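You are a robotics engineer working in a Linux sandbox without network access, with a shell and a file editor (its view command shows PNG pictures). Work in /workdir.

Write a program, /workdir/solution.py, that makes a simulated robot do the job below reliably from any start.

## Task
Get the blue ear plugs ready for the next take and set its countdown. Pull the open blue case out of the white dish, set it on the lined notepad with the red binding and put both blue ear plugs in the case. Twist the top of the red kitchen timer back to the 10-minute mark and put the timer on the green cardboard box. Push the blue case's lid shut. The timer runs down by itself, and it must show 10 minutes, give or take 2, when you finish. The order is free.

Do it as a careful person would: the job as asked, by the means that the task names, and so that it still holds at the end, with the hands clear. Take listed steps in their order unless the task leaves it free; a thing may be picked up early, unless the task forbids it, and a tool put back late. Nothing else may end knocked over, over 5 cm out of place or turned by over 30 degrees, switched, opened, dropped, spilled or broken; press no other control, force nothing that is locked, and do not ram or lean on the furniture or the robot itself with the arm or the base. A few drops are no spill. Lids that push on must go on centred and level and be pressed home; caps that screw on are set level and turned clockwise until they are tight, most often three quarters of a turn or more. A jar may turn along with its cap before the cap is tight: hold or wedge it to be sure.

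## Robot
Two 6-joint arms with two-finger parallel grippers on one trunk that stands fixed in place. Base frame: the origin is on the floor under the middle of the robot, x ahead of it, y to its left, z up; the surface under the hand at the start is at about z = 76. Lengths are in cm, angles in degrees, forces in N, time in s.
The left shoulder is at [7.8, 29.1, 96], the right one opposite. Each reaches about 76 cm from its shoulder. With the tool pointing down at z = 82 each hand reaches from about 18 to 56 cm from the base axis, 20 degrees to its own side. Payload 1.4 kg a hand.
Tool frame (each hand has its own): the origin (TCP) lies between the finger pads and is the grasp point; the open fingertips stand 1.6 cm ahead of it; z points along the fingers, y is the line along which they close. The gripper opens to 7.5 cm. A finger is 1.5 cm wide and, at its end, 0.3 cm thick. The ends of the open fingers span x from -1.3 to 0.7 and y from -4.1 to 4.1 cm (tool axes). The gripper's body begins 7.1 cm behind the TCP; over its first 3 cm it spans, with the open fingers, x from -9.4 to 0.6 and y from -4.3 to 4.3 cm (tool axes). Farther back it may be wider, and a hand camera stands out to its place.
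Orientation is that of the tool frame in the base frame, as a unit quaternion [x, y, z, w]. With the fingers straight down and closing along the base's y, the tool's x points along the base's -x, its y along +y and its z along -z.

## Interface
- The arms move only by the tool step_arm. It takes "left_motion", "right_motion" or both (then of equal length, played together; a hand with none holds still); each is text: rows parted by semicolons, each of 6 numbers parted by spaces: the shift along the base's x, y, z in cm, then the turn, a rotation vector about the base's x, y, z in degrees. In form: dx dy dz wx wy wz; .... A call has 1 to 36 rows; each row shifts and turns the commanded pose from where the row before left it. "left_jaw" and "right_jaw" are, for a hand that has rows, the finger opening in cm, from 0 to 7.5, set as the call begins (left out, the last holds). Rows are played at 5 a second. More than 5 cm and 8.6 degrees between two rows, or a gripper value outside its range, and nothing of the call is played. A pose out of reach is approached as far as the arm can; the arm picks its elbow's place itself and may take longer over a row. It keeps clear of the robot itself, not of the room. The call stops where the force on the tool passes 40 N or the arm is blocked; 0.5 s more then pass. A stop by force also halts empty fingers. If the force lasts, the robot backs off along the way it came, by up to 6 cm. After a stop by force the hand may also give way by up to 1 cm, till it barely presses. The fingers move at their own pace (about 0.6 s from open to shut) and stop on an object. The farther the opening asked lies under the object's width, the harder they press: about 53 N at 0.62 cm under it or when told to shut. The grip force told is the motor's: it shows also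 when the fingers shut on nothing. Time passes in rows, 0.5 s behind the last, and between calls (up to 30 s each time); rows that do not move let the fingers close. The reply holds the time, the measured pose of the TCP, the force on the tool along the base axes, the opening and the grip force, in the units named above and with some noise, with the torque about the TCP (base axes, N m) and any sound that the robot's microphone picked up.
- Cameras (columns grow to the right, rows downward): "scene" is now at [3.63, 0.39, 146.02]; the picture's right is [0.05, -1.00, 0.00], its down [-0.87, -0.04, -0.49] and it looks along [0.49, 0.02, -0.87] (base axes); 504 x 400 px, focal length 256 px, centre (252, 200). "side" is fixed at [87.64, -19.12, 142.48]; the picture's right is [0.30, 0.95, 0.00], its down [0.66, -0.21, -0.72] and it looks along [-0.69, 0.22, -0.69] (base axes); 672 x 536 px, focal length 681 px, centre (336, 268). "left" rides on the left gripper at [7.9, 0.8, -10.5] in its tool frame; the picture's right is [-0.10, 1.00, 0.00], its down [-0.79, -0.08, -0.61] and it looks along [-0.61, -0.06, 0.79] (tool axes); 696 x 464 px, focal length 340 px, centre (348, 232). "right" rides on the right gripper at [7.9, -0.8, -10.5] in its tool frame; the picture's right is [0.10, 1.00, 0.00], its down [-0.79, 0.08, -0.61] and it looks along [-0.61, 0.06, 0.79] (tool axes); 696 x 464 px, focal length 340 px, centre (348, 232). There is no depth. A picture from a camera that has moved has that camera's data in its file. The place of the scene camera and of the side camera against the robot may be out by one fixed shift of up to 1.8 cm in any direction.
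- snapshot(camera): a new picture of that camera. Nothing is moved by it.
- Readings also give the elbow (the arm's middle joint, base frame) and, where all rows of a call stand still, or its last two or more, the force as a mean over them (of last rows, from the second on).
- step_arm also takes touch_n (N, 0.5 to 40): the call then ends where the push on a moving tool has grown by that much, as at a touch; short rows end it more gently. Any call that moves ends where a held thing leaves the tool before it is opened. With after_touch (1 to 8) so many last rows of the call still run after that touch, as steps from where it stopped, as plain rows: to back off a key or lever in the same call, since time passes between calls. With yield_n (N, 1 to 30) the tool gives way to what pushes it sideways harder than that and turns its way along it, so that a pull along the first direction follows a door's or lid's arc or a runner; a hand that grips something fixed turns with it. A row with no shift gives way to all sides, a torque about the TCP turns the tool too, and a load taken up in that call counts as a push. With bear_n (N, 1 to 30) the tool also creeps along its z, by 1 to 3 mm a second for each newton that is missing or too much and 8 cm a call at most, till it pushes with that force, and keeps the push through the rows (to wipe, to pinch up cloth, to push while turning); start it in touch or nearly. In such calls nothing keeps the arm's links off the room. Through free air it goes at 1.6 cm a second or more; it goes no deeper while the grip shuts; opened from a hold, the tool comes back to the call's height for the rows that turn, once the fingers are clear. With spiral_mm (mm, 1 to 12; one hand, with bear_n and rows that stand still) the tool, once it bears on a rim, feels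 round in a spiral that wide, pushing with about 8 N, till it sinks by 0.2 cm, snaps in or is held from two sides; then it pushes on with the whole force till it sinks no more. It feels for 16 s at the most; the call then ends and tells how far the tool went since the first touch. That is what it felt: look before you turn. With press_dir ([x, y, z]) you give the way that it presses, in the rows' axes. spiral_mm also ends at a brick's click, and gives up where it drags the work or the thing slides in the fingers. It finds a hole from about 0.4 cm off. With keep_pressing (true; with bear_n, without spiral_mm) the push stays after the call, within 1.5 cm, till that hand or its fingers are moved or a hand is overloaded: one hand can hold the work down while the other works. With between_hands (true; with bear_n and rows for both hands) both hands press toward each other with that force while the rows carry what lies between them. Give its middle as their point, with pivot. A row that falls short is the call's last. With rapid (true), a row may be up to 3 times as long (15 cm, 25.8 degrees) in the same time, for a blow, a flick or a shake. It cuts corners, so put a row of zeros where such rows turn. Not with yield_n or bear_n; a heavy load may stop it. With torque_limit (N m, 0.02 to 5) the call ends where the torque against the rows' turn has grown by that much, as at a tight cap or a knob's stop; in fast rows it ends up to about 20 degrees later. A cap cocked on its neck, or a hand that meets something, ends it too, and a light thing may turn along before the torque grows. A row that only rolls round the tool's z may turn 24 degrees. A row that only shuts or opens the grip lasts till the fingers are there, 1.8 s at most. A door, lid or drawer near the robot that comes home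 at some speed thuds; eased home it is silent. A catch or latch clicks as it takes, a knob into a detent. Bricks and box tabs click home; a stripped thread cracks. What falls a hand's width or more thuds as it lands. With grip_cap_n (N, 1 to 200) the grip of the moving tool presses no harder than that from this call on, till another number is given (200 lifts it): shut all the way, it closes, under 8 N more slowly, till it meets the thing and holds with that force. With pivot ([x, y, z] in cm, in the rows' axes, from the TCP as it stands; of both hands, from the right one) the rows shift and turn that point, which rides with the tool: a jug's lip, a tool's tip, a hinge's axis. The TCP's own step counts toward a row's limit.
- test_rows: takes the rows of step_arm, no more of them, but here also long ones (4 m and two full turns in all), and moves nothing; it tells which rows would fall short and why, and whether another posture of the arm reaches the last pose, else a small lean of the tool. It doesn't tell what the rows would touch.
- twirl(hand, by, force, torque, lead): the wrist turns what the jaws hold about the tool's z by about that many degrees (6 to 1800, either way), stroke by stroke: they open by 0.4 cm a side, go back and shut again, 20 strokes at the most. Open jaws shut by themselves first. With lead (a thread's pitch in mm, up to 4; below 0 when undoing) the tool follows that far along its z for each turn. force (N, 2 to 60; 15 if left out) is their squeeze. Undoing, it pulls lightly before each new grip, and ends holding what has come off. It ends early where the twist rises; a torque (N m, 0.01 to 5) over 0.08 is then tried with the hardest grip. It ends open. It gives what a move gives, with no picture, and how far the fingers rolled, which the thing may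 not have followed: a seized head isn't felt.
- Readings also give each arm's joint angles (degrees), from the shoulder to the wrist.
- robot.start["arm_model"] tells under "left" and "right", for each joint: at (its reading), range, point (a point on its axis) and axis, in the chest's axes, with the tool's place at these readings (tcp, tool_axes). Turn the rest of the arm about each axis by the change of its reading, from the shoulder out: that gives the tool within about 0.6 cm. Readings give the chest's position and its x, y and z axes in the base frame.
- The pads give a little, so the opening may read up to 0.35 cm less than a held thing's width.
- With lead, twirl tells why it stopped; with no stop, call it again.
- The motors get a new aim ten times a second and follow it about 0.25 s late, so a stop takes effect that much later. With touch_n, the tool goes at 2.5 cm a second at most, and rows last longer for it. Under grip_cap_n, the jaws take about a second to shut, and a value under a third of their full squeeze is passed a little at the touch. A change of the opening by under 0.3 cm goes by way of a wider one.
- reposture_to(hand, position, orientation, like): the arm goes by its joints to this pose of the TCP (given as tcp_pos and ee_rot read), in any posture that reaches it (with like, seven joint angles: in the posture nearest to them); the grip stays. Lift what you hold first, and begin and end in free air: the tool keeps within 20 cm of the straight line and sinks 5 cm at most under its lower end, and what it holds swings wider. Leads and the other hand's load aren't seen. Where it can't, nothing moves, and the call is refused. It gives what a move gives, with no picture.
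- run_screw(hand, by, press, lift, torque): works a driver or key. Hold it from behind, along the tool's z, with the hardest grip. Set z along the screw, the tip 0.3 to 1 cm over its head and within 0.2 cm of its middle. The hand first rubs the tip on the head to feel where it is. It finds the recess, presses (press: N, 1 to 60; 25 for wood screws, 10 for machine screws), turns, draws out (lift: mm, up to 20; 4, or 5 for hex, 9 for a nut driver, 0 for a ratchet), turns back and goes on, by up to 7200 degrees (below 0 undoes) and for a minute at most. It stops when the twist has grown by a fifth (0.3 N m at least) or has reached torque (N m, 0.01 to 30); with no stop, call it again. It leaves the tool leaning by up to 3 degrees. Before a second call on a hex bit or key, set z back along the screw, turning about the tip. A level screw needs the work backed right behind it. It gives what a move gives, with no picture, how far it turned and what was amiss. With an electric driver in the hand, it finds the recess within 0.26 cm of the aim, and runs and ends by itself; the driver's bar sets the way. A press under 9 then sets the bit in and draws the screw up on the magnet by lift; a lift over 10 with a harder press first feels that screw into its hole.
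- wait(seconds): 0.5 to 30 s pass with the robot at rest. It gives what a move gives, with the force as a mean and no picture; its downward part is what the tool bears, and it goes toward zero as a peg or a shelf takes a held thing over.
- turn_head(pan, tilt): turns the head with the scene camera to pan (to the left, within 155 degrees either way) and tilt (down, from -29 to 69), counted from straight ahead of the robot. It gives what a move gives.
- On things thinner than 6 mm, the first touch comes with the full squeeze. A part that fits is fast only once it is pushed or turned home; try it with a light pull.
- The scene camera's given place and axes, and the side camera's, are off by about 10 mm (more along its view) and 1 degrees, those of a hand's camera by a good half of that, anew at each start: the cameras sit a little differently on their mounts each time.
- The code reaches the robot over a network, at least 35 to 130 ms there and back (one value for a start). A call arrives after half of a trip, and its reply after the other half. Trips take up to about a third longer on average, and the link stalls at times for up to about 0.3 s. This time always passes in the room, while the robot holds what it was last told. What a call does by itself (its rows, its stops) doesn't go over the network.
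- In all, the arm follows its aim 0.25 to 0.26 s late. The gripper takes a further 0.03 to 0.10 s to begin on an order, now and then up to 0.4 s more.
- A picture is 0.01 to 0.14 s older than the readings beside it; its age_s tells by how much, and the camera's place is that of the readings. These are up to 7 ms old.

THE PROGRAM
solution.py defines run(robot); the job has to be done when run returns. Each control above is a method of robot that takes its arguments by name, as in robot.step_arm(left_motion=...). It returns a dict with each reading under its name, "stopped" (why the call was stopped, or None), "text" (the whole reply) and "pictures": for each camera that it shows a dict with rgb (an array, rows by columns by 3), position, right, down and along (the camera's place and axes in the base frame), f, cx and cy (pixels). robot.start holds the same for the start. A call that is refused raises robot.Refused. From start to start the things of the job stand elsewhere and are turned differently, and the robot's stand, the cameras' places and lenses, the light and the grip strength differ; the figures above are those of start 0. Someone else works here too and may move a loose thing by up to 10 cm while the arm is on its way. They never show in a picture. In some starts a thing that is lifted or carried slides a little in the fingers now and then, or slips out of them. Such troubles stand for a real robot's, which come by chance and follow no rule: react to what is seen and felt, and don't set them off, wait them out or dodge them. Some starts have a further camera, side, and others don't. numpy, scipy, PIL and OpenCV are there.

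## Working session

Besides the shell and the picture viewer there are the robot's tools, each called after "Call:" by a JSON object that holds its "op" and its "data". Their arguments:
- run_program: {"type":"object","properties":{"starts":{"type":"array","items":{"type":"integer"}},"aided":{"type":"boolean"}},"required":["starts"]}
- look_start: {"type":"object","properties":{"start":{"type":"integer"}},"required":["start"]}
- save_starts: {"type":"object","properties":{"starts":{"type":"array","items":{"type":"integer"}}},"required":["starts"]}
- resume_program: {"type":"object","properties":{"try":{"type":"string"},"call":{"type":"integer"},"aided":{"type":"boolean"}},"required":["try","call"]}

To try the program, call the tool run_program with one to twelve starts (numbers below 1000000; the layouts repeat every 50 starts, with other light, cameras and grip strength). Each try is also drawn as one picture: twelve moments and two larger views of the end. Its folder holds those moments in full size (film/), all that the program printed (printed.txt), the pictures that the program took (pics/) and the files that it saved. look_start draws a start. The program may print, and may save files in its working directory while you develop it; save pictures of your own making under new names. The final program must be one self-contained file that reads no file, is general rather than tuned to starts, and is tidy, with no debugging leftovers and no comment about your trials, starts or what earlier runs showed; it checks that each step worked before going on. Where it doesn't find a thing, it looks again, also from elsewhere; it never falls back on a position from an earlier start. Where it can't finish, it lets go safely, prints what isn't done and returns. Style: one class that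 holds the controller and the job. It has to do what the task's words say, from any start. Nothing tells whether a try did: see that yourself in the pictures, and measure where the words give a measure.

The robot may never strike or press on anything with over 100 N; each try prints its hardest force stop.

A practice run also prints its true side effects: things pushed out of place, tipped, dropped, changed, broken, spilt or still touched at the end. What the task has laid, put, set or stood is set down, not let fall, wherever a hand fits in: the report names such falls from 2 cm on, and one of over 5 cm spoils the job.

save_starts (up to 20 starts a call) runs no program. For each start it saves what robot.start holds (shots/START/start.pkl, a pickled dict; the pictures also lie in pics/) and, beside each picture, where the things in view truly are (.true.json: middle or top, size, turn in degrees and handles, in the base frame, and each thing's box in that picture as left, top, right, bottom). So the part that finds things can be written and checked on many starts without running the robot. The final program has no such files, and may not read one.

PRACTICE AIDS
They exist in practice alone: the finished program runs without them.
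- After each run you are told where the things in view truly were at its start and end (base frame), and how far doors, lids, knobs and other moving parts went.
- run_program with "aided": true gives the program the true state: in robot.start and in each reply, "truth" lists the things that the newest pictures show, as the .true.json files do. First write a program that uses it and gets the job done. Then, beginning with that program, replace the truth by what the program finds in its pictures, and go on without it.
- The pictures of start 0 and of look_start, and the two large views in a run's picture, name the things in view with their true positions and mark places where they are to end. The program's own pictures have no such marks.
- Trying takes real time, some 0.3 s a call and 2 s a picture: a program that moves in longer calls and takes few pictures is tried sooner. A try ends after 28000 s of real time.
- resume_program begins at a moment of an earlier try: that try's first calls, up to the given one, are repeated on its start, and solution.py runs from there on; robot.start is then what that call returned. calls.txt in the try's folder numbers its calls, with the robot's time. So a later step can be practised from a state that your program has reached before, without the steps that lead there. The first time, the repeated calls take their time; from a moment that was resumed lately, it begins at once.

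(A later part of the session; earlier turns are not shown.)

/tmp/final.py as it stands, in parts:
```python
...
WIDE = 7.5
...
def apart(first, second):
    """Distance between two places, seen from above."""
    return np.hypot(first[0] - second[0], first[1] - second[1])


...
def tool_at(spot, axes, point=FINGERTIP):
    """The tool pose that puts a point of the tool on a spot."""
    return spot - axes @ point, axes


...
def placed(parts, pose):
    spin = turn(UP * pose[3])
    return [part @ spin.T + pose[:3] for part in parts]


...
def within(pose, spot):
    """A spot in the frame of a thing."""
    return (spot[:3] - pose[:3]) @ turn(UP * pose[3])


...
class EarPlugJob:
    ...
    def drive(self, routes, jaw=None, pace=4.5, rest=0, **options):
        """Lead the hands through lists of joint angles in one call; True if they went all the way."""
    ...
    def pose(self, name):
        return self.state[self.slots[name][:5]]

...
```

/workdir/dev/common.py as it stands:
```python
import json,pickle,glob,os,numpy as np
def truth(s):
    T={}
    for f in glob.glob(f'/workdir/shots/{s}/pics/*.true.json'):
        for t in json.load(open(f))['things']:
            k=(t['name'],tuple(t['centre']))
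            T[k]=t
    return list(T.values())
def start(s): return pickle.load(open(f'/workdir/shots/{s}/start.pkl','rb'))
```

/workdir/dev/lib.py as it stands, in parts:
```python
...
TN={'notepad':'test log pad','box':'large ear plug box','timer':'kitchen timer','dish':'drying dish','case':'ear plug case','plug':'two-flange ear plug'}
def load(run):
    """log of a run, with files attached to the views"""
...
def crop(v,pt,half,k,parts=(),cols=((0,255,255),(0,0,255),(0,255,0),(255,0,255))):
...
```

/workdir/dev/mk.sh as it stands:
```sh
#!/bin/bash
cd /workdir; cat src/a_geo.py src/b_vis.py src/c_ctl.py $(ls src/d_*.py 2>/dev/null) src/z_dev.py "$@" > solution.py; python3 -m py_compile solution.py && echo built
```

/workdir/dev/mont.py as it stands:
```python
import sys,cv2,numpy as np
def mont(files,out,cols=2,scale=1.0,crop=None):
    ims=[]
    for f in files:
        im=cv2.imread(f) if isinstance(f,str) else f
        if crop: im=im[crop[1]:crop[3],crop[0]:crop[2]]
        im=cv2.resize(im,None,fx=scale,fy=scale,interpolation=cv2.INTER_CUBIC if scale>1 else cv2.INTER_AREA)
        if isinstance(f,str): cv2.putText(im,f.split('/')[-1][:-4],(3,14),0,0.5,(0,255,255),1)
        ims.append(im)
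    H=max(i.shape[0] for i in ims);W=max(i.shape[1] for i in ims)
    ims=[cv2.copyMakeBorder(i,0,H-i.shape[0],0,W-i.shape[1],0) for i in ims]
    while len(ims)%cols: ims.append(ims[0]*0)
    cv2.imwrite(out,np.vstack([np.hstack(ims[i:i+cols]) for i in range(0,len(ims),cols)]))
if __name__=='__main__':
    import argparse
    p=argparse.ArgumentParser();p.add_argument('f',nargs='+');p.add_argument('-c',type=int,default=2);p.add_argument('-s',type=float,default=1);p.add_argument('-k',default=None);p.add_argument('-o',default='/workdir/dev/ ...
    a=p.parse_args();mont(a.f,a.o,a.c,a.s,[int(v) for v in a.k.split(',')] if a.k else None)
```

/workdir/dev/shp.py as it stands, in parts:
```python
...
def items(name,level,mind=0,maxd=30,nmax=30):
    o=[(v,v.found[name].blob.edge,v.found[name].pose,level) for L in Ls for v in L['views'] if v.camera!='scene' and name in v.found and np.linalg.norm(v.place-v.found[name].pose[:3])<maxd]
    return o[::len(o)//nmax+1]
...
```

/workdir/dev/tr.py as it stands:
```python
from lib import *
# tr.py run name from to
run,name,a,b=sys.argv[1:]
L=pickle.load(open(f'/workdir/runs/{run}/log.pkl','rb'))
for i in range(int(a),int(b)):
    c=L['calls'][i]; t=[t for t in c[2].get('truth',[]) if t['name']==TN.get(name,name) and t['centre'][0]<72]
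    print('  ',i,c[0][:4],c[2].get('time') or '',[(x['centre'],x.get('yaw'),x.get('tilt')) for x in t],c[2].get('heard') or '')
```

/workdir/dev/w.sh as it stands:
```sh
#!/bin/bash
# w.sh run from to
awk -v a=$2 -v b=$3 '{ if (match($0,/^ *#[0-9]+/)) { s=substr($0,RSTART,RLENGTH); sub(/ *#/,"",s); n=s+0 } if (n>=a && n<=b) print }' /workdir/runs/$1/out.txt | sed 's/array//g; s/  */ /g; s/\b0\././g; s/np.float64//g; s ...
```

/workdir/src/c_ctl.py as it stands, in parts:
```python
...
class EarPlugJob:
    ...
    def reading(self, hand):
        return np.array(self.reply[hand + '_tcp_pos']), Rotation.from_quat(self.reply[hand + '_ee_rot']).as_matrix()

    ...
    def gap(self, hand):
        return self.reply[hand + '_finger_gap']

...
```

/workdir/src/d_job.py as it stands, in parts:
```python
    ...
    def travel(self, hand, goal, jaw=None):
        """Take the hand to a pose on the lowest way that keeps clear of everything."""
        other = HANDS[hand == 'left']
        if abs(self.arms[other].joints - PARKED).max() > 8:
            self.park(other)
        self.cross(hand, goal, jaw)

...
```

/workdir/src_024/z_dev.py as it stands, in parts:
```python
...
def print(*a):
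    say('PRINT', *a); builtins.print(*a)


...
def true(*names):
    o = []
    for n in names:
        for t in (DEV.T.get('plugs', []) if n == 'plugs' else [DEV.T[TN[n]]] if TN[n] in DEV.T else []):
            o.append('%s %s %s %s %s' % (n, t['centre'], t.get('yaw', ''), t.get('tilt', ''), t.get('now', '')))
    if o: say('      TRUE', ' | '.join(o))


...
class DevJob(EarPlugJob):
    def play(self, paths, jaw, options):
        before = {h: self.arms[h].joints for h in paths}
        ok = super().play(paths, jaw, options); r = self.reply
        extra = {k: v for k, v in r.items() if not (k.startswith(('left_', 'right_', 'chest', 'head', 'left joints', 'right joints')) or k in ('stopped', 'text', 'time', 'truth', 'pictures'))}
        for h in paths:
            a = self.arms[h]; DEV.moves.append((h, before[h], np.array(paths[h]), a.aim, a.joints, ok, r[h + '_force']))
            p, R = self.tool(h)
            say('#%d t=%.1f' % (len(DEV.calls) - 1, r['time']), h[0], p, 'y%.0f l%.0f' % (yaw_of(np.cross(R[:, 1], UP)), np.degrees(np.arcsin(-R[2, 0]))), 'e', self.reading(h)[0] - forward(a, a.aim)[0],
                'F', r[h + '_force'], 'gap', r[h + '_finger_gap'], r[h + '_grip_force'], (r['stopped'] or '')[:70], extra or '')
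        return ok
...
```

```bash
cd /workdir/dev; python3 tr.py 025_start201 dial 130 148; cat > dl.py <<'EOF'
from lib import *
# dial changes beyond running down, outside twist steps
a=int(sys.argv[1])
for d in sorted(glob.glob('/workdir/runs/*_start*')):
    if not a<=int(d.split('/')[-1][:3]): continue
    try: L=pickle.load(open(d+'/log.pkl','rb'))
    except Exception: continue
    last=None;o=[];tt=0
    for i,c in enumerate(L['calls']):
        tt=c[2].get('time',tt)
        for t in c[2].get('truth',[]):
            if t['name']=='dial' and 'time' in c[2]:
                v=t['now']+tt/10
                if last is not None and abs(v-last)>0.6: o.append((i,round(v-last,1), [k for k in c[1] if 'jaw' in k]))
                last=v
    if len(o)>1: print(d.split('/')[-1],o)
EOF
python3 dl.py 20
```

```text
   130 snap  [([41.0, -15.0, 80.8], None, None)] 
   131 step 173.3 [([41.0, -15.0, 80.8], None, None)] 
   132 snap  [([41.0, -15.0, 80.8], None, None)] 
   133 step 176.1 [([41.0, -15.0, 80.8], None, None)] 
   134 snap  [([41.0, -15.0, 80.8], None, None)] 
   135 step 177.4 [([41.0, -15.0, 80.8], None, None)] 
   136 step 178.2 [([41.0, -15.0, 80.8], None, None)] 
   137 step 179.7 [([41.0, -15.0, 80.8], None, None)] 
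   138 step 180.7 [([40.3, -15.4, 82.0], None, None)] 
   139 step 183.6 [([57.9, -7.3, 83.9], None, None)] 
   140 snap  [([57.9, -7.3, 83.9], None, None)] 
   141 snap  [([57.9, -7.3, 83.9], None, None)] 
   142 step 185.1 [([58.2, -7.4, 83.4], None, None)] 
   143 step 186.3 [([58.6, -7.2, 83.3], None, None)] 
   144 step 187.2 [([58.6, -7.2, 83.4], None, None)] 
   145 step 188.2 [([58.6, -7.2, 83.4], None, None)] 
   146 step 189.9 [([58.6, -7.2, 83.4], None, None)] 
   147 snap  [([58.6, -7.2, 83.4], None, None)] 
020_start13 [(123, -27.2, []), (140, 1.8, [])]
020_start15 [(124, -25.8, []), (133, -43.0, []), (134, 3.8, []), (164, 42.0, [])]
021_start25 [(130, -24.8, []), (147, -2.4, []), (150, -1.2, [])]
021_start31 [(135, -24.1, []), (151, -4.0, [])]
021_start36 [(130, -26.2, []), (145, -3.4, [])]
022_start55 [(127, -24.9, []), (142, -4.4, [])]
022_start78 [(131, -24.8, []), (147, -1.0, [])]
022_start82 [(125, -24.8, []), (140, -3.4, [])]
025_start201 [(124, -25.7, []), (139, -5.7, [])]
025_start208 [(134, -24.1, []), (150, -1.9, [])]
```

```bash
cd /workdir; for x in "021_start31 151" "021_start36 145" "022_start55 142" "022_start82 140" "025_start208 150" "020_start13 140"; do set -- $x; echo $1; dev/w.sh $1 $(($2-2)) $(($2+1)) 120 | grep -v settle; (cd dev; python3 tr.py $1 timer $(($2-2)) $(($2))); done
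```

```text
021_start31
#149 t=192.2 r [45.88 -15.28 79.87] y10 l10 F [1.0 .3 .2] gap 6.12 28.3 
#150 t=193.2 r [45.43 -15.49 81.02] y10 l9 F [.2 -.1 -4.2] gap 6.12 28.3 
 choose get there (2 0) 6
#151 t=195.3 r [49.47 -28.49 84.42] y-0 l10 F [-1.0 .6 -.5] gap 6.12 27.5 
 #152 look scene box(0) dis(-0) not(0) plugs [] .2s
   149 step 192.2 [([46.0, -15.0, 77.7], -90.0, 0)] 
   150 step 193.2 [([45.4, -15.2, 78.8], -90.0, 2)] 
021_start36
#143 t=174.8 r [40.06 -10.47 79.92] y10 l18 F [-.7 -1.0 .1] gap 6.12 31.0 
#144 t=175.9 r [39.63 -10.78 81.33] y10 l17 F [.1 .2 -3.8] gap 6.12 31.1 
 choose get there (2 0) 6
#145 t=178.3 r [55.28 -12.86 84.] y20 l17 F [-12.5 -3.9 -1.7] gap 6.1 30.6 
 #146 look scene dis(-0) not(-0) plugs [] .2s
   143 step 174.8 [([40.9, -10.0, 77.7], -90.0, 0)] 
   144 step 175.9 [([40.4, -10.3, 79.1], -90.0, 2)] 
022_start55
#140 t=179.1 r [40.39 -15.31 79.99] y10 l10 F [-1.4 -1.2 .2] gap 6.12 26.5 
#141 t=180.1 r [40.01 -15.4 81.53] y10 l9 F [.7 -.2 -3.5] gap 6.12 25.9 
 choose get there (0 0) 2
#142 t=182.2 r [54.57 -25.41 83.97] y10 l9 F [-12.7 -.7 -2.5] gap 6.12 25.6 
 #143 look scene box(0) dis(0) not(-0) plugs [] .3s
   140 step 179.1 [([40.9, -15.1, 77.7], -89.0, 0)] 
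   141 step 180.1 [([40.5, -15.2, 79.2], -89.0, 1)] 
022_start82
#138 t=187.8 r [36. -15.59 79.86] y10 l18 F [3.9 .9 .4] gap 6.12 31.3 
#139 t=188.9 r [35.56 -15.88 81.58] y10 l18 F [-.8 -.1 -3.5] gap 6.12 31.6 
 choose get there (1 0) 3
#140 t=191.6 r [51.13 -5.41 83.87] y30 l17 F [-13.0 -7.7 -2.2] gap 6.11 31.1 
 #141 look scene not(-0) plugs [] .2s
   138 step 187.8 [([36.0, -15.1, 77.7], -90.0, 0)] 
   139 step 188.9 [([35.5, -15.3, 79.4], -90.0, 1)] 
025_start208
#148 t=194.3 r [35.97 -14.75 79.85] y10 l10 F [-.7 .3 -.4] gap 6.11 26.5 
#149 t=195.3 r [35.65 -14.92 81.55] y10 l9 F [1.5 -.2 -2.5] gap 6.11 25.8 
 choose get there (1 0) 3
#150 t=197.9 r [53.85 -14.16 84.14] y20 l9 F [-14.0 -3.5 -2.5] gap 6.11 26.2 
 #151 look scene box(0) dis(-1) not(0) plugs [] .2s
   148 step 194.3 [([36.0, -14.9, 77.7], -90.0, 0)] 
   149 step 195.3 [([35.6, -15.1, 79.4], -90.0, 1)] 
020_start13
#138 t=171.0 r [45.31 -10.29 79.64] y10 l37 F [-.7 .0 -.7] gap 6.14 26.0 
#139 t=172.1 r [44.42 -10.69 80.6] y10 l35 F [1.4 -.3 -5.4] gap 6.14 26.4 
 choose get there (0 0) 1
#140 t=174.4 r [61.11 -14.23 83.68] y10 l38 F [-6.9 -3.0 -1.6] gap 3.14 .1 stopped in row 8 (right hand): the held thing
PRINT Setback: the right hand did not get there: stopped in row 8 (right hand): the held thing left the tool; the comman
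#141 t=181.2 r [26.82 -48.36 103.81] y31 l6 F [-1.3 1.4 -1.6] gap .0 1.8 
   138 step 171.0 [([46.0, -10.0, 77.7], -90.0, 0)] 
   139 step 172.1 [([45.0, -10.6, 78.6], -90.0, 2)] 
```

```bash
cd /workdir/dev; cat > sl.py <<'EOF'
from lib import *
a=int(sys.argv[1]); res={'timer':[], 'case':[]}
for d in sorted(glob.glob('/workdir/runs/*_start*')):
    if not a<=int(d.split('/')[-1][:3]): continue
    try: L=pickle.load(open(d+'/log.pkl','rb'))
    except Exception: continue
    for nm,lo,hi,z0,top in (('timer',5.6,6.6,77.7,2.6),('case',3.3,4.1,77.6,-0.1)):
        first=None;o=[]
        for i,c in enumerate(L['calls']):
            r=c[2]
            if 'time' not in r: continue
            t=[t for t in r.get('truth',[]) if t['name']==TN[nm] and t['centre'][0]<72]
            h=[h for h in ('left','right') if lo<r[h+'_finger_gap']<hi and r[h+'_grip_force']>5]
            if not h: first=None; continue
            if not t: continue
            off=r[h[0]+'_tcp_pos'][2]-t[0]['centre'][2]
            if first is None: first=off;p0=t[0]['centre'];done=False
            elif apart(p0,t[0]['centre'])>5 and not done:
                done=True; res[nm].append((round(t[0]['centre'][2]-z0-top,1),round(off-first,1),t[0].get('tilt'),d.split('/')[-1][1:].replace('_start',':')))
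for nm in res: print(nm,len(res[nm]),sorted(res[nm])[:14],sorted(res[nm])[-2:], sorted(res[nm],key=lambda x:-x[2])[:5])
EOF
python3 sl.py 20
```

```text
timer 56 [(0.6, 0.8, 1, '25:201'), (0.7, 0.2, 2, '20:7'), (0.8, 0.2, 1, '25:207'), (0.9, 0.0, 2, '21:34'), (0.9, 0.0, 2, '25:209'), (0.9, 0.1, 2, '22:38'), (0.9, 0.1, 2, '22:89'), (0.9, 0.1, 3, '20:18'), (0.9, 0.1, 3, '25:203'), (0.9, 0.2, 2, '20:3'), (0.9, 0.2, 3, '20:13'), (0.9, 0.2, 3, '25:204'), (1.0, 0.1, 2, '25:211'), (1.0, 0.2, 2, '21:24')] [(1.8, 0.0, 3, '25:208'), (2.0, -0.0, 1, '21:35')] [(0.9, 0.2, 3, '20:13'), (0.9, 0.1, 3, '20:18'), (1.1, 0.3, 3, '21:36'), (1.1, 0.3, 3, '22:55'), (0.9, 0.1, 3, '25:203')]
case 56 [(1.6, 0.1, 1, '22:67'), (1.7, -0.1, 1, '21:23'), (1.8, -0.1, 1, '22:89'), (1.8, -0.0, 1, '20:20'), (1.8, -0.0, 1, '24:25'), (1.8, 0.1, 1, '20:17'), (1.9, -0.1, 0, '21:25'), (1.9, -0.1, 1, '21:22'), (1.9, -0.0, 1, '24:75'), (1.9, 0.0, 1, '25:201'), (2.0, -0.3, 1, '24:29'), (2.0, -0.2, 1, '22:38'), (2.0, -0.1, 1, '21:33'), (2.0, 0.0, 1, '20:7')] [(2.9, -0.3, 1, '20:11'), (23.5, -2.5, 57, '22:76')] [(23.5, -2.5, 57, '22:76'), (2.9, -0.3, 1, '20:11'), (2.2, -0.1, 1, '20:13'), (2.2, -0.0, 1, '20:14'), (2.1, -0.1, 1, '20:15')]
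```

```bash
cd /workdir/dev; cat > sp.py <<'EOF'
from lib import *
n=0
for d in sorted(glob.glob('/workdir/runs/*_start*')):
    try: L=pickle.load(open(d+'/log.pkl','rb'))
    except Exception: continue
    if 'calls' not in L: continue
    C=L['calls']; n+=len(C)>120
    def tr(i,nm):
        for j in range(i,-1,-1):
            t=[t for t in C[j][2].get('truth',[]) if t['name']==TN[nm] and t['centre'][0]<72]
            if t: return t[0]['centre'],t[0].get('tilt')
    for i,c in enumerate(C):
        if 'left the tool' in str(c[2].get('stopped')):
            print(d.split('/')[-1],i,c[2]['stopped'][:30],'gap',C[i-1][2].get('right_finger_gap'),'from',tr(i-1,'timer'),'to',tr(min(i+2,len(C)-1),'timer'),'box',tr(i,'box'))
print(n)
EOF
python3 sp.py
```

```text
016_start16 152 stopped in row 1 (right hand): gap 7.5 from ([46.0, -15.0, 77.7], 0) to ([46.0, -15.0, 77.7], 0) box ([55.5, -17.7, 77.3], 0)
019_start5 143 stopped in row 9 (right hand): gap 6.13 from ([40.5, -15.2, 79.1], 1) to ([47.0, -19.8, 77.7], 0) box ([55.1, -25.0, 77.3], 0)
020_start13 140 stopped in row 8 (right hand): gap 6.14 from ([45.0, -10.6, 78.6], 2) to ([50.2, -12.2, 77.7], 0) box ([65.3, -14.6, 77.3], 0)
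021_start35 150 stopped in row 8 (right hand): gap 6.12 from ([45.2, -15.3, 78.8], 2) to ([48.1, -16.6, 77.7], 0) box ([59.4, -19.9, 77.3], 0)
024_start139 135 stopped in row 9 (right hand): gap 6.12 from ([40.3, -15.4, 79.2], 2) to ([49.2, -13.5, 77.7], 0) box ([57.5, -11.5, 77.3], 0)
85
```

```bash
cd /workdir; cat > dev/x_drop.py <<'EOF'


class DevJob(DevJob):
    dropped = False
    def to_do(self):
        return {s: a for s, a in super().to_do().items() if 'timer' in a}
    def pick_up(self, hand, name, *a):
        super().pick_up(hand, name, *a)
        if name == 'timer' and not self.dropped:
            self.dropped = True
            box = self.pose('box'); w = within(box, self.load.pose)[:2]; w /= np.linalg.norm(w)
            out = [0.3, 1.2, 2.2][int(abs(self.robot.start['left_tcp_pos'][2]) * 100) % 3]
            s = next(s for s in np.arange(0, 20, 0.05) if np.linalg.norm(np.maximum(abs(w * s) - (3, 4.5), 0)) > out)
            spot = placed([np.r_[w * s, 4.3]], box)[0]
            self.travel(hand, tool_at(spot, self.load.axes, self.load.offset))
            self.drive({hand: []}, WIDE)
            print('DROP', out); true('timer', 'box', 'dial')
            raise RuntimeError('dropped')
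EOF
dev/mk.sh dev/x_drop.py
```

```text
built
```

Call:
{"op": "run_program", "data": {"starts": [250,252,255,256,258,261], "aided": true}}

```text
start 250: the program ran to its end; ended at 992 s after 589 calls; force stops 0; side effects: kitchen timer tipped; picture: runs/026_start250/film.png
truly, at the start (base frame, cm): ear plug case middle [55.0, 9.0, 77.6], turned -90.0 degrees; test log pad middle [39.7, 21.2, 76.3], turned 83.0 degrees; two-flange ear plug middle [29.5, 0.4, 76.6], turned 156.0 degrees; two-flange ear plug middle [23.7, -9.5, 76.6], turned 108.0 degrees; dial middle [41.0, -15.0, 80.8], turned to 104.2 degrees (shut 0.0, open 355.0); kitchen timer middle [41.0, -15.0, 77.7], turned -90.0 degrees; large ear plug box middle [44.6, -25.0, 77.3], turned -10.0 degrees; ear plug case lid middle [51.7, 9.0, 80.1], turned to 120.0 degrees (shut 0.0, open 170.0); drying dish middle [55.0, 9.0, 77.2], turned -90.0 degrees; table tripod middle [55.1, -42.8, 94.2], turned -90.0 degrees; pocket camera middle [55.0, -45.1, 109.4], turned -112.0 degrees; camera swivel arm middle [55.6, -43.5, 114.3], turned to -0.0 degrees (shut -90.0, open 90.0); camera head middle [55.3, -44.6, 114.6], turned to -0.0 degrees (shut -45.0, open 45.0); mobile phone middle [50.3, -50.5, 108.4], turned -112.0 degrees; camera cable middle [66.4, -38.1, 89.2]
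truly, at the end (base frame, cm): ear plug case middle [55.0, 9.0, 77.6], turned -90.0 degrees; test log pad middle [39.7, 21.2, 76.3], turned 83.0 degrees; two-flange ear plug middle [29.5, 0.4, 76.6], turned 156.0 degrees; two-flange ear plug middle [23.7, -9.5, 76.6], turned 108.0 degrees; dial middle [35.0, -13.9, 79.1], turned to 1.0 degrees (shut 0.0, open 355.0); kitchen timer middle [37.8, -15.2, 79.1], turned -114.0 degrees; large ear plug box middle [44.6, -25.0, 77.3], turned -10.0 degrees; ear plug case lid middle [51.7, 9.0, 80.1], turned to 120.0 degrees (shut 0.0, open 170.0); mobile phone middle [50.3, -50.5, 108.4], turned -112.0 degrees; table tripod middle [55.1, -42.8, 94.2], turned -90.0 degrees; pocket camera middle [55.0, -45.1, 109.4], turned -112.0 degrees; camera head middle [55.3, -44.6, 114.6], turned to -0.0 degrees (shut -45.0, open 45.0); camera swivel arm middle [55.6, -43.5, 114.3], turned to -0.0 degrees (shut -90.0, open 90.0); demonstration ear block middle [51.5, 63.4, 78.1], turned -90.0 degrees; camera cable middle [66.4, -38.1, 89.2]
truly, parts that move: dial turns from 0 (shut) to 355 (open) degrees: 104.2 at the start, 1 to 104.2 on the way, 1 at the end; ear plug case lid turns from 0 (shut) to 170 (open) degrees: 120 at the start, 120 to 120 on the way, 120 at the end; camera swivel arm turns from -90 (shut) to 90 (open) degrees: -0 at the start, -0 to -0 on the way, -0 at the end; camera head turns from -45 (shut) to 45 (open) degrees: -0 at the start, -0 to -0 on the way, -0 at the end; right mouse button slides from 0 (shut) to 1 (open) mm: -0 at the start, -0 to -0 on the way, -0 at the end; left mouse button slides from 0 (shut) to 1 (open) mm: -0 at the start, -0 to -0 on the way, -0 at the end; mouse wheel turns from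 0 (shut) to 360 (open) degrees: -0 at the start, -0 to -0 on the way, -0 at the end; delete key slides from 0 (shut) to 1 (open) mm: -0 at the start, -0 to -0 on the way, -0 at the end
DROP 1.2
Setback: dropped
Setback: the timer cannot be found
Setback: the timer cannot be found
Setback: the timer cannot be found
Setback: the timer cannot be found
Setback: the timer cannot be found
Setback: the timer cannot be found
Setback: the timer cannot be found
Setback: the timer cannot be found
Setback: the timer cannot be found
Setback: the timer cannot be found
Setback: the timer cannot be found
Setback: the timer cannot be found
Setback: the timer cannot be found
Setback: the timer cannot be found
Setback: the timer cannot be found
Setback: the timer cannot be found
Not done: the timer is not set; the timer is not on the box

start 252: the program ran to its end; ended at 490 s after 320 calls; force stops 0; side effects: none; picture: runs/026_start252/film.png
truly, at the start (base frame, cm): ear plug case middle [55.0, 4.0, 77.6], turned -90.0 degrees; test log pad middle [41.7, 0.3, 76.3], turned 1.0 degrees; two-flange ear plug middle [39.0, 13.4, 76.6], turned 24.0 degrees; two-flange ear plug middle [28.6, -9.3, 76.6], turned 51.0 degrees; dial middle [41.0, -20.0, 80.8], turned to 104.1 degrees (shut 0.0, open 355.0); kitchen timer middle [41.0, -20.0, 77.7], turned -90.0 degrees; large ear plug box middle [51.4, -30.1, 77.3], turned 47.0 degrees; ear plug case lid middle [51.7, 4.0, 80.1], turned to 120.0 degrees (shut 0.0, open 170.0); drying dish middle [55.0, 4.0, 77.2], turned -90.0 degrees; demonstration ear block middle [51.5, 58.4, 78.1], turned -90.0 degrees; table tripod middle [55.1, -47.8, 94.2], turned -90.0 degrees
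truly, at the end (base frame, cm): ear plug case middle [55.0, 4.0, 77.6], turned -90.0 degrees; test log pad middle [41.7, 0.3, 76.3], turned 1.0 degrees; two-flange ear plug middle [39.0, 13.4, 76.6], turned 24.0 degrees; two-flange ear plug middle [28.6, -9.3, 76.6], turned 51.0 degrees; dial middle [53.1, -32.8, 83.4], turned to 57.2 degrees (shut 0.0, open 355.0); kitchen timer middle [53.1, -32.8, 80.3], turned -113.0 degrees; large ear plug box middle [53.2, -32.7, 77.3], turned 48.0 degrees; ear plug case lid middle [51.7, 4.0, 80.1], turned to 120.0 degrees (shut 0.0, open 170.0); mobile phone middle [50.3, -55.5, 108.4], turned -112.0 degrees; table tripod middle [55.1, -47.8, 94.2], turned -90.0 degrees; pocket camera middle [55.0, -50.1, 109.4], turned -112.0 degrees; camera head middle [55.3, -49.6, 114.6], turned to -0.0 degrees (shut -45.0, open 45.0); camera swivel arm middle [55.6, -48.5, 114.3], turned to -0.0 degrees (shut -90.0, open 90.0); demonstration ear block middle [51.5, 58.4, 78.1], turned -90.0 degrees; camera cable middle [66.4, -43.1, 89.2]
truly, parts that move: dial turns from 0 (shut) to 355 (open) degrees: 104.1 at the start, 51.9 to 104.1 on the way, 57.2 at the end; ear plug case lid turns from 0 (shut) to 170 (open) degrees: 120 at the start, 120 to 120 on the way, 120 at the end; camera swivel arm turns from -90 (shut) to 90 (open) degrees: -0 at the start, -0 to -0 on the way, -0 at the end; right mouse button slides from 0 (shut) to 1 (open) mm: -0 at the start, -0 to -0 on the way, -0 at the end; camera head turns from -45 (shut) to 45 (open) degrees: -0 at the start, -0 to -0 on the way, -0 at the end; mouse wheel turns from 0 (shut) to 360 (open) degrees: -0 at the start, -0 to -0 on the way, -0 at the end; left mouse button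 slides from 0 (shut) to 1 (open) mm: -0 at the start, -0 to -0 on the way, -0 at the end; delete key slides from 0 (shut) to 1 (open) mm: -0 at the start, -0 to -0 on the way, -0 at the end
DROP 1.2
Setback: dropped
Setback: the box cannot be found
Setback: the box cannot be found
Setback: the box cannot be found
Setback: the box cannot be found
Setback: the box cannot be found
Setback: the timer is no longer where it was
Done; the timer shows 9.5 minutes.

start 255: the program ran to its end; ended at 711 s after 436 calls; force stops 0; side effects: none; picture: runs/026_start255/film.png
truly, at the start (base frame, cm): ear plug case middle [55.0, 9.0, 77.6], turned -90.0 degrees; test log pad middle [39.8, 12.7, 76.3], turned 92.0 degrees; two-flange ear plug middle [23.8, 15.9, 76.6], turned 104.0 degrees; two-flange ear plug middle [39.1, -7.6, 76.6], turned 105.0 degrees; dial middle [41.0, -15.0, 80.8], turned to 104.2 degrees (shut 0.0, open 355.0); kitchen timer middle [41.0, -15.0, 77.7], turned -90.0 degrees; large ear plug box middle [55.1, -25.0, 77.3], turned -32.0 degrees; ear plug case lid middle [51.7, 9.0, 80.1], turned to 120.0 degrees (shut 0.0, open 170.0); drying dish middle [55.0, 9.0, 77.2], turned -90.0 degrees; table tripod middle [55.1, -42.8, 94.2], turned -90.0 degrees; pocket camera middle [55.0, -45.1, 109.4], turned -112.0 degrees; camera head middle [55.3, -44.6, 114.6], turned to -0.0 degrees (shut -45.0, open 45.0); mobile phone middle [50.3, -50.5, 108.4], turned -112.0 degrees; camera cable middle [66.4, -38.1, 89.2]; right mouse button middle [69.8, -25.4, 78.5], slid to -0.0 (shut 0.0, open 0.1)
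truly, at the end (base frame, cm): ear plug case middle [55.0, 9.0, 77.6], turned -90.0 degrees; test log pad middle [39.8, 12.7, 76.3], turned 92.0 degrees; two-flange ear plug middle [23.8, 15.9, 76.6], turned 104.0 degrees; two-flange ear plug middle [39.1, -7.6, 76.6], turned 105.0 degrees; dial middle [51.8, -22.6, 80.8], turned to 58.9 degrees (shut 0.0, open 355.0); kitchen timer middle [51.8, -22.6, 77.7], turned -116.0 degrees; large ear plug box middle [57.1, -26.1, 77.3], turned -26.0 degrees; ear plug case lid middle [51.7, 9.0, 80.1], turned to 120.0 degrees (shut 0.0, open 170.0); mobile phone middle [50.3, -50.5, 108.4], turned -112.0 degrees; table tripod middle [55.1, -42.8, 94.2], turned -90.0 degrees; pocket camera middle [55.0, -45.1, 109.4], turned -112.0 degrees; camera head middle [55.3, -44.6, 114.6], turned to -0.0 degrees (shut -45.0, open 45.0); camera swivel arm middle [55.6, -43.5, 114.3], turned to -0.0 degrees (shut -90.0, open 90.0); demonstration ear block middle [51.5, 63.4, 78.1], turned -90.0 degrees; camera cable middle [66.4, -38.1, 89.2]
truly, parts that move: dial turns from 0 (shut) to 355 (open) degrees: 104.2 at the start, 51.7 to 104.2 on the way, 58.9 at the end; ear plug case lid turns from 0 (shut) to 170 (open) degrees: 120 at the start, 120 to 120 on the way, 120 at the end; camera head turns from -45 (shut) to 45 (open) degrees: -0 at the start, -0 to -0 on the way, -0 at the end; right mouse button slides from 0 (shut) to 1 (open) mm: -0 at the start, -0 to -0 on the way, -0 at the end; mouse wheel turns from 0 (shut) to 360 (open) degrees: -0 at the start, -0 to -0 on the way, -0 at the end; camera swivel arm turns from -90 (shut) to 90 (open) degrees: -0 at the start, -0 to -0 on the way, -0 at the end; left mouse button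 slides from 0 (shut) to 1 (open) mm: -0 at the start, -0 to -0 on the way, -0 at the end; delete key slides from 0 (shut) to 1 (open) mm: -0 at the start, -0 to -0 on the way, -0 at the end
DROP 2.2
Setback: dropped
Setback: the box cannot be found
Setback: the box cannot be found
Setback: the box cannot be found
Setback: the box cannot be found
Setback: the box cannot be found
Setback: the box cannot be found
Setback: the box cannot be found
Setback: the box cannot be found
Not done: the timer is not on the box

start 256: the program ran to its end; ended at 550 s after 335 calls; force stops 0; side effects: kitchen timer tipped; picture: runs/026_start256/film.png
truly, at the start (base frame, cm): ear plug case middle [55.0, 9.0, 77.6], turned -90.0 degrees; test log pad middle [35.3, 17.5, 76.3], turned 85.0 degrees; two-flange ear plug middle [32.4, -3.1, 76.6], turned -94.0 degrees; two-flange ear plug middle [26.5, -7.3, 76.6], turned 30.0 degrees; dial middle [41.0, -15.0, 80.8], turned to 104.2 degrees (shut 0.0, open 355.0); kitchen timer middle [41.0, -15.0, 77.7], turned -90.0 degrees; large ear plug box middle [58.9, -7.3, 77.3], turned -32.0 degrees; ear plug case lid middle [51.7, 9.0, 80.1], turned to 120.0 degrees (shut 0.0, open 170.0); drying dish middle [55.0, 9.0, 77.2], turned -90.0 degrees; table tripod middle [55.1, -42.8, 94.2], turned -90.0 degrees; pocket camera middle [55.0, -45.1, 109.4], turned -112.0 degrees; camera swivel arm middle [55.6, -43.5, 114.3], turned to -0.0 degrees (shut -90.0, open 90.0); mobile phone middle [50.3, -50.5, 108.4], turned -112.0 degrees; camera head middle [55.3, -44.6, 114.6], turned to -0.0 degrees (shut -45.0, open 45.0); camera cable middle [66.4, -38.1, 89.2]
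truly, at the end (base frame, cm): ear plug case middle [55.0, 9.0, 77.6], turned -90.0 degrees; test log pad middle [35.3, 17.5, 76.3], turned 85.0 degrees; two-flange ear plug middle [32.4, -3.1, 76.6], turned -94.0 degrees; two-flange ear plug middle [26.5, -7.3, 76.6], turned 30.0 degrees; dial middle [43.5, -10.7, 79.1], turned to 9.6 degrees (shut 0.0, open 355.0); kitchen timer middle [46.5, -10.3, 79.1], turned -81.0 degrees; large ear plug box middle [59.0, -7.3, 77.3], turned -31.0 degrees; ear plug case lid middle [51.7, 9.0, 80.1], turned to 120.0 degrees (shut 0.0, open 170.0); mobile phone middle [50.3, -50.5, 108.4], turned -112.0 degrees; table tripod middle [55.1, -42.8, 94.2], turned -90.0 degrees; pocket camera middle [55.0, -45.1, 109.4], turned -112.0 degrees; camera head middle [55.3, -44.6, 114.6], turned to -0.0 degrees (shut -45.0, open 45.0); camera swivel arm middle [55.6, -43.5, 114.3], turned to -0.0 degrees (shut -90.0, open 90.0); demonstration ear block middle [51.5, 63.4, 78.1], turned -90.0 degrees; camera cable middle [66.4, -38.1, 89.2]
truly, parts that move: dial turns from 0 (shut) to 355 (open) degrees: 104.2 at the start, 9.6 to 104.2 on the way, 9.6 at the end; ear plug case lid turns from 0 (shut) to 170 (open) degrees: 120 at the start, 120 to 120 on the way, 120 at the end; camera swivel arm turns from -90 (shut) to 90 (open) degrees: -0 at the start, -0 to -0 on the way, -0 at the end; camera head turns from -45 (shut) to 45 (open) degrees: -0 at the start, -0 to -0 on the way, -0 at the end; right mouse button slides from 0 (shut) to 1 (open) mm: -0 at the start, -0 to -0 on the way, -0 at the end; mouse wheel turns from 0 (shut) to 360 (open) degrees: -0 at the start, -0 to -0 on the way, -0 at the end; left mouse button slides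 from 0 (shut) to 1 (open) mm: -0 at the start, -0 to -0 on the way, -0 at the end; delete key slides from 0 (shut) to 1 (open) mm: -0 at the start, -0 to -0 on the way, -0 at the end
DROP 0.3
Setback: dropped
Setback: the timer is not to be seen where it was
Setback: the timer is not to be seen where it was
Setback: the timer is not to be seen where it was
Setback: the timer is not to be seen where it was
Setback: the timer is not to be seen where it was
Setback: the timer is not to be seen where it was
Setback: the timer is not to be seen where it was
Setback: the timer is not to be seen where it was
Setback: the timer is not to be seen where it was
Setback: the timer is not to be seen where it was
Setback: the timer is not to be seen where it was
Setback: the timer is not to be seen where it was
Setback: the timer is not to be seen where it was
Setback: the timer is not to be seen where it was
Setback: the timer is not to be seen where it was
Setback: the timer is not to be seen where it was
Not done: the timer is not set; the timer is not on the box

start 258: the program ran to its end; ended at 301 s after 161 calls; force stops 0; side effects: kitchen timer tipped; picture: runs/026_start258/film.png
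truly, at the start (base frame, cm): ear plug case middle [50.0, 9.0, 77.6], turned -90.0 degrees; test log pad middle [34.4, 9.6, 76.3], turned 165.0 degrees; two-flange ear plug middle [23.8, 12.5, 76.6], turned -159.0 degrees; two-flange ear plug middle [20.7, -11.5, 76.6], turned -138.0 degrees; dial middle [36.0, -15.0, 80.8], turned to 104.2 degrees (shut 0.0, open 355.0); kitchen timer middle [36.0, -15.0, 77.7], turned -90.0 degrees; large ear plug box middle [53.8, -14.1, 77.3], turned 151.0 degrees; ear plug case lid middle [46.7, 9.0, 80.1], turned to 120.0 degrees (shut 0.0, open 170.0); drying dish middle [50.0, 9.0, 77.2], turned -90.0 degrees; table tripod middle [50.1, -42.7, 94.2], turned -90.0 degrees; pocket camera middle [50.0, -45.1, 109.4], turned -112.0 degrees; camera record button middle [51.7, -45.0, 107.6], slid to -0.0 (shut 0.0, open 0.1); right mouse button middle [64.8, -25.4, 78.5], slid to -0.0 (shut 0.0, open 0.1); camera swivel arm middle [50.6, -43.5, 114.3], turned to -0.0 degrees (shut -90.0, open 90.0); camera cable middle [61.4, -38.1, 89.2]; camera power button middle [51.2, -46.3, 107.6], slid to -0.0 (shut 0.0, open 0.1)
truly, at the end (base frame, cm): ear plug case middle [50.0, 9.0, 77.6], turned -90.0 degrees; test log pad middle [34.4, 9.6, 76.3], turned 165.0 degrees; two-flange ear plug middle [23.8, 12.5, 76.6], turned -159.0 degrees; two-flange ear plug middle [20.7, -11.5, 76.6], turned -138.0 degrees; dial middle [42.3, -11.5, 79.1], turned to 30.7 degrees (shut 0.0, open 355.0); kitchen timer middle [45.0, -13.0, 79.1], turned -119.0 degrees; large ear plug box middle [53.9, -14.1, 77.3], turned 151.0 degrees; ear plug case lid middle [46.7, 9.0, 80.1], turned to 120.0 degrees (shut 0.0, open 170.0); mobile phone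 middle [45.3, -50.4, 108.4], turned -112.0 degrees; table tripod middle [50.1, -42.7, 94.2], turned -90.0 degrees; pocket camera middle [50.0, -45.1, 109.4], turned -112.0 degrees; camera power button middle [51.2, -46.3, 107.6], slid to -0.0 (shut 0.0, open 0.1); camera record button middle [51.7, -45.0, 107.6], slid to -0.0 (shut 0.0, open 0.1); small camera plug middle [52.7, -46.2, 105.9], turned -112.0 degrees; camera head middle [50.3, -44.5, 114.6], turned to -0.0 degrees (shut -45.0, open 45.0); camera swivel arm middle [50.6, -43.5, 114.3], turned to -0.0 degrees (shut -90.0, open 90.0)
truly, parts that move: dial turns from 0 (shut) to 355 (open) degrees: 104.2 at the start, 30.7 to 104.2 on the way, 30.7 at the end; ear plug case lid turns from 0 (shut) to 170 (open) degrees: 120 at the start, 120 to 120 on the way, 120 at the end; camera record button slides from 0 (shut) to 1 (open) mm: -0 at the start, -0 to -0 on the way, -0 at the end; right mouse button slides from 0 (shut) to 1 (open) mm: -0 at the start, -0 to -0 on the way, -0 at the end; camera swivel arm turns from -90 (shut) to 90 (open) degrees: -0 at the start, -0 to -0 on the way, -0 at the end; camera power button slides from 0 (shut) to 1 (open) mm: -0 at the start, -0 to -0 on the way, -0 at the end; camera head turns from -45 (shut) to 45 (open) degrees: -0 at the start, -0 to -0 on the way, -0 at the end; mouse wheel turns from 0 (shut) to 360 (open) degrees: -0 at the start, -0 to -0 on the way, -0 at the end
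DROP 0.3
Setback: dropped
Setback: the timer is not to be seen where it was
Setback: the timer is not to be seen where it was
Setback: the timer is not to be seen where it was
Setback: the timer is not to be seen where it was
Setback: the timer is not to be seen where it was
Setback: the timer is not to be seen where it was
Setback: the timer is not to be seen where it was
Setback: the timer is not to be seen where it was
Setback: the timer is not to be seen where it was
Setback: the timer is not to be seen where it was
Setback: the timer is not to be seen where it was
Setback: the timer is not to be seen where it was
Setback: the timer is not to be seen where it was
Setback: the timer is not to be seen where it was
Setback: the timer is not to be seen where it was
Setback: the timer is not to be seen where it was
Not done: the timer is not set; the timer is not on the box

start 261: the program ran to its end; ended at 253 s after 120 calls; force stops 0; side effects: none; picture: runs/026_start261/film.png
truly, at the start (base frame, cm): ear plug case middle [60.0, 4.0, 77.6], turned -90.0 degrees; test log pad middle [47.0, 6.1, 76.3], turned 171.0 degrees; two-flange ear plug middle [26.7, 1.1, 76.5], turned 44.0 degrees; two-flange ear plug middle [43.9, -6.9, 76.6], turned 114.0 degrees; dial middle [46.0, -20.0, 80.8], turned to 104.1 degrees (shut 0.0, open 355.0); kitchen timer middle [46.0, -20.0, 77.7], turned -90.0 degrees; large ear plug box middle [59.7, -17.3, 77.3], turned 178.0 degrees; ear plug case lid middle [56.7, 4.0, 80.1], turned to 120.0 degrees (shut 0.0, open 170.0); demonstration ear block middle [56.5, 58.4, 78.1], turned -90.0 degrees; drying dish middle [60.0, 4.0, 77.2], turned -90.0 degrees
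truly, at the end (base frame, cm): ear plug case middle [60.0, 4.0, 77.6], turned -90.0 degrees; test log pad middle [47.0, 6.1, 76.3], turned 171.0 degrees; two-flange ear plug middle [26.7, 1.1, 76.5], turned 44.0 degrees; two-flange ear plug middle [43.9, -6.9, 76.6], turned 114.0 degrees; dial middle [52.4, -18.1, 81.5], turned to 39.7 degrees (shut 0.0, open 355.0); kitchen timer middle [53.9, -18.1, 78.9], turned -90.0 degrees; large ear plug box middle [60.0, -17.5, 77.3], turned 179.0 degrees; ear plug case lid middle [56.7, 4.0, 80.1], turned to 120.0 degrees (shut 0.0, open 170.0); mobile phone middle [55.3, -55.5, 108.4], turned -112.0 degrees; table tripod middle [60.1, -47.8, 94.2], turned -90.0 degrees; pocket camera middle [60.0, -50.1, 109.4], turned -112.0 degrees; camera head middle [60.3, -49.6, 114.6], turned to -0.0 degrees (shut -45.0, open 45.0); camera swivel arm middle [60.6, -48.5, 114.3], turned to -0.0 degrees (shut -90.0, open 90.0); demonstration ear block middle [56.5, 58.4, 78.1], turned -90.0 degrees
truly, parts that move: dial turns from 0 (shut) to 355 (open) degrees: 104.1 at the start, 39.7 to 104.1 on the way, 39.7 at the end; ear plug case lid turns from 0 (shut) to 170 (open) degrees: 120 at the start, 120 to 120 on the way, 120 at the end; camera head turns from -45 (shut) to 45 (open) degrees: -0 at the start, -0 to -0 on the way, -0 at the end; camera swivel arm turns from -90 (shut) to 90 (open) degrees: -0 at the start, -0 to -0 on the way, -0 at the end; right mouse button slides from 0 (shut) to 1 (open) mm: -0 at the start, -0 to -0 on the way, -0 at the end; left mouse button slides from 0 (shut) to 1 (open) mm: -0 at the start, -0 to -0 on the way, -0 at the end; delete key slides from 0 (shut) to 1 (open) mm: -0 at the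 start, -0 to -0 on the way, -0 at the end; mouse wheel turns from 0 (shut) to 360 (open) degrees: -0 at the start, -0 to -0 on the way, -0 at the end
DROP 1.2
Setback: dropped
Setback: the timer is not to be seen where it was
Setback: the timer is not to be seen where it was
Setback: the timer is not to be seen where it was
Setback: the timer is not to be seen where it was
Setback: the timer is not to be seen where it was
Setback: the timer is not to be seen where it was
Setback: the timer is not to be seen where it was
Setback: the timer is not to be seen where it was
Setback: the timer is not to be seen where it was
Setback: the timer is not to be seen where it was
Setback: the timer is not to be seen where it was
Setback: the timer is not to be seen where it was
Setback: the timer is not to be seen where it was
Setback: the timer is not to be seen where it was
Setback: the timer is not to be seen where it was
Setback: the timer is not to be seen where it was
Not done: the timer is not set; the timer is not on the box
```

```bash
cd /workdir; cat dev/lib.py | head -60; for s in 250 252 255 256 258 261; do grep -A1 -B1 "PRINT DROP" runs/026_start$s/out.txt | cut -c1-170; done; ls runs/026_start255/pics | sed -n 18,34p | tr '\n' ' '
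```

```text
import sys,time,pickle,json,glob
from common import *
from mont import mont
for f in ('a_geo','b_vis'): exec(compile(open(f'/workdir/src/{f}.py').read(),f'/workdir/src/{f}.py','exec'))
np.set_printoptions(precision=2,suppress=True,linewidth=200)
def draw(v,im,parts,col=(0,255,255),k=1,o=(0,0)):
    for P in parts:
        cv2.polylines(im,[cv2.convexHull(np.round((((project(v,P)-o)+0.5)*k-0.5)*16).astype(np.int32))],True,col,1,cv2.LINE_AA,4)
TN={'notepad':'test log pad','box':'large ear plug box','timer':'kitchen timer','dish':'drying dish','case':'ear plug case','plug':'two-flange ear plug'}

def load(run):
    """log of a run, with files attached to the views"""
    d=glob.glob(f'/workdir/runs/{run}*')[0] if not run.startswith('/') else run
    if os.path.isdir(f'/workdir/runs/{run}'): d=f'/workdir/runs/{run}'
    L=pickle.load(open(d+'/log.pkl','rb'))
    fs=sorted(f for f in glob.glob(d+'/pics/*.png') if not f.split('/')[-1].startswith('000'))
    snaps=[i for i,c in enumerate(L['calls']) if c[0]=='snapshot']
    fs=fs[len(fs)-len(snaps):]
    L['files']=dict(zip(snaps,fs))
    for v in L['views']: v.file=L['files'][v.n]
    L['by']={v.n:v for v in L['views']}
    return L
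def full(v):
    rgb=cv2.imread(v.file)[...,::-1]
    w=open_picture(dict(rgb=rgb,right=v.axes[:,0],down=v.axes[:,1],along=v.axes[:,2],position=v.place,f=v.focal,cx=v.centre[0]+.5,cy=v.centre[1]+.5))
    for k,x in vars(v).items(): setattr(w,k,x)
    w.raw=rgb
    return w
def crop(v,pt,half,k,parts=(),cols=((0,255,255),(0,0,255),(0,255,0),(255,0,255))):
    c=np.round(project(v,np.array(pt,float))).astype(int) if len(pt)==3 else np.array(pt,int)
    im=cv2.copyMakeBorder(cv2.imread(v.file),400,400,400,400,0)
    c=np.clip(c,-100,[790,560]);o=c-half
    im=im[o[1]+400:o[1]+400+2*half,o[0]+400:o[0]+400+2*half]
    im=cv2.resize(im,None,fx=k,fy=k,interpolation=cv2.INTER_CUBIC)
    for P,col in zip(parts,cols*3): draw(v,im,P,col,k,o)
    cv2.putText(im,'#%d'%v.n,(3,14),0,0.5,(0,255,255),1)
    return im
#43 t=46.9 r [ 41.66 -19.4   84.24] y10 l9 e [-0.41 -0.06 -0.31] F [4.1, 1.9, -0.8] gap 7.49 0.0  
PRINT DROP 1.2
      TRUE timer [41.7, -18.8, 80.1] -100.0 14  | box [44.6, -25.0, 77.3] -10.0 0  | dial [41.1, -18.4, 83.0]   61.2
#44 t=49.4 r [ 46.05 -26.75  83.65] y10 l9 e [-0.29 -0.04 -0.25] F [-2.2, -0.4, -1.0] gap 7.51 0.1  
PRINT DROP 1.2
      TRUE timer [47.1, -27.5, 78.1] -105.0 9  | box [53.2, -32.6, 77.3] 48.0 0  | dial [47.2, -27.1, 81.1]   62.4
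#43 t=50.6 r [ 50.53 -22.33  83.84] y10 l10 e [-0.11  0.04 -0.1 ] F [-3.8, -0.8, -0.4] gap 7.5 0.0  
PRINT DROP 2.2
      TRUE timer [51.9, -22.8, 77.7] -113.0 0  | box [57.1, -26.1, 77.3] -26.0 0  | dial [51.9, -22.8, 80.8]   59.5
#37 t=45.5 r [ 52.07 -10.2   83.35] y10 l25 e [-0.51 -0.03 -0.4 ] F [-2.3, -1.3, -0.5] gap 7.51 0.0  
PRINT DROP 0.3
      TRUE timer [46.5, -10.3, 79.1] -81.0 90  | box [59.0, -7.3, 77.3] -31.0 0  | dial [43.5, -10.7, 79.1]   60.0
#37 t=44.8 r [ 49.29 -14.52  83.61] y10 l9 e [-0.3  -0.05 -0.28] F [-0.3, 0.0, -0.3] gap 7.51 0.0  
PRINT DROP 0.3
      TRUE timer [49.4, -14.5, 80.2] -92.0 14  | box [53.9, -14.1, 77.3] 151.0 0  | dial [48.8, -14.2, 83.1]   56.0
#38 t=48.4 r [ 54.18 -18.01  83.32] y10 l24 e [-0.89  0.23 -0.28] F [1.7, -0.2, 0.1] gap 7.49 0.1  
PRINT DROP 1.2
      TRUE timer [54.0, -18.1, 78.9] -91.0 30  | box [59.9, -17.4, 77.3] 177.0 0  | dial [52.4, -18.0, 81.5]   60.2
009_left.png 010_right.json 010_right.png 012_scene.json 012_scene.png 014_right.json 014_right.png 017_right.json 017_right.png 019_right.json 019_right.png 024_right.json 024_right.png 026_right.json 026_right.png 036_right.json 036_right.png 
```

```bash
cd /workdir/dev; cat > v1.py <<'EOF'
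from lib import *
ims=[]
for s,n0 in ((250,43),(252,44),(255,43),(256,37),(258,37),(261,38)):
    L=load(f'026_start{s}')
    vs=[v for v in L['views'] if v.n>n0]
    sc=[v for v in vs if v.camera=='scene'][0]; h=[v for v in vs if v.camera=='right'][0]
    c=np.array(h.truth['kitchen timer']['centre'])
    ims+= [crop(sc,c,35,4), crop(h,c,140,1)]
mont(ims,'m.png',4,1)
EOF
python3 v1.py
```

```text
(no output)
```

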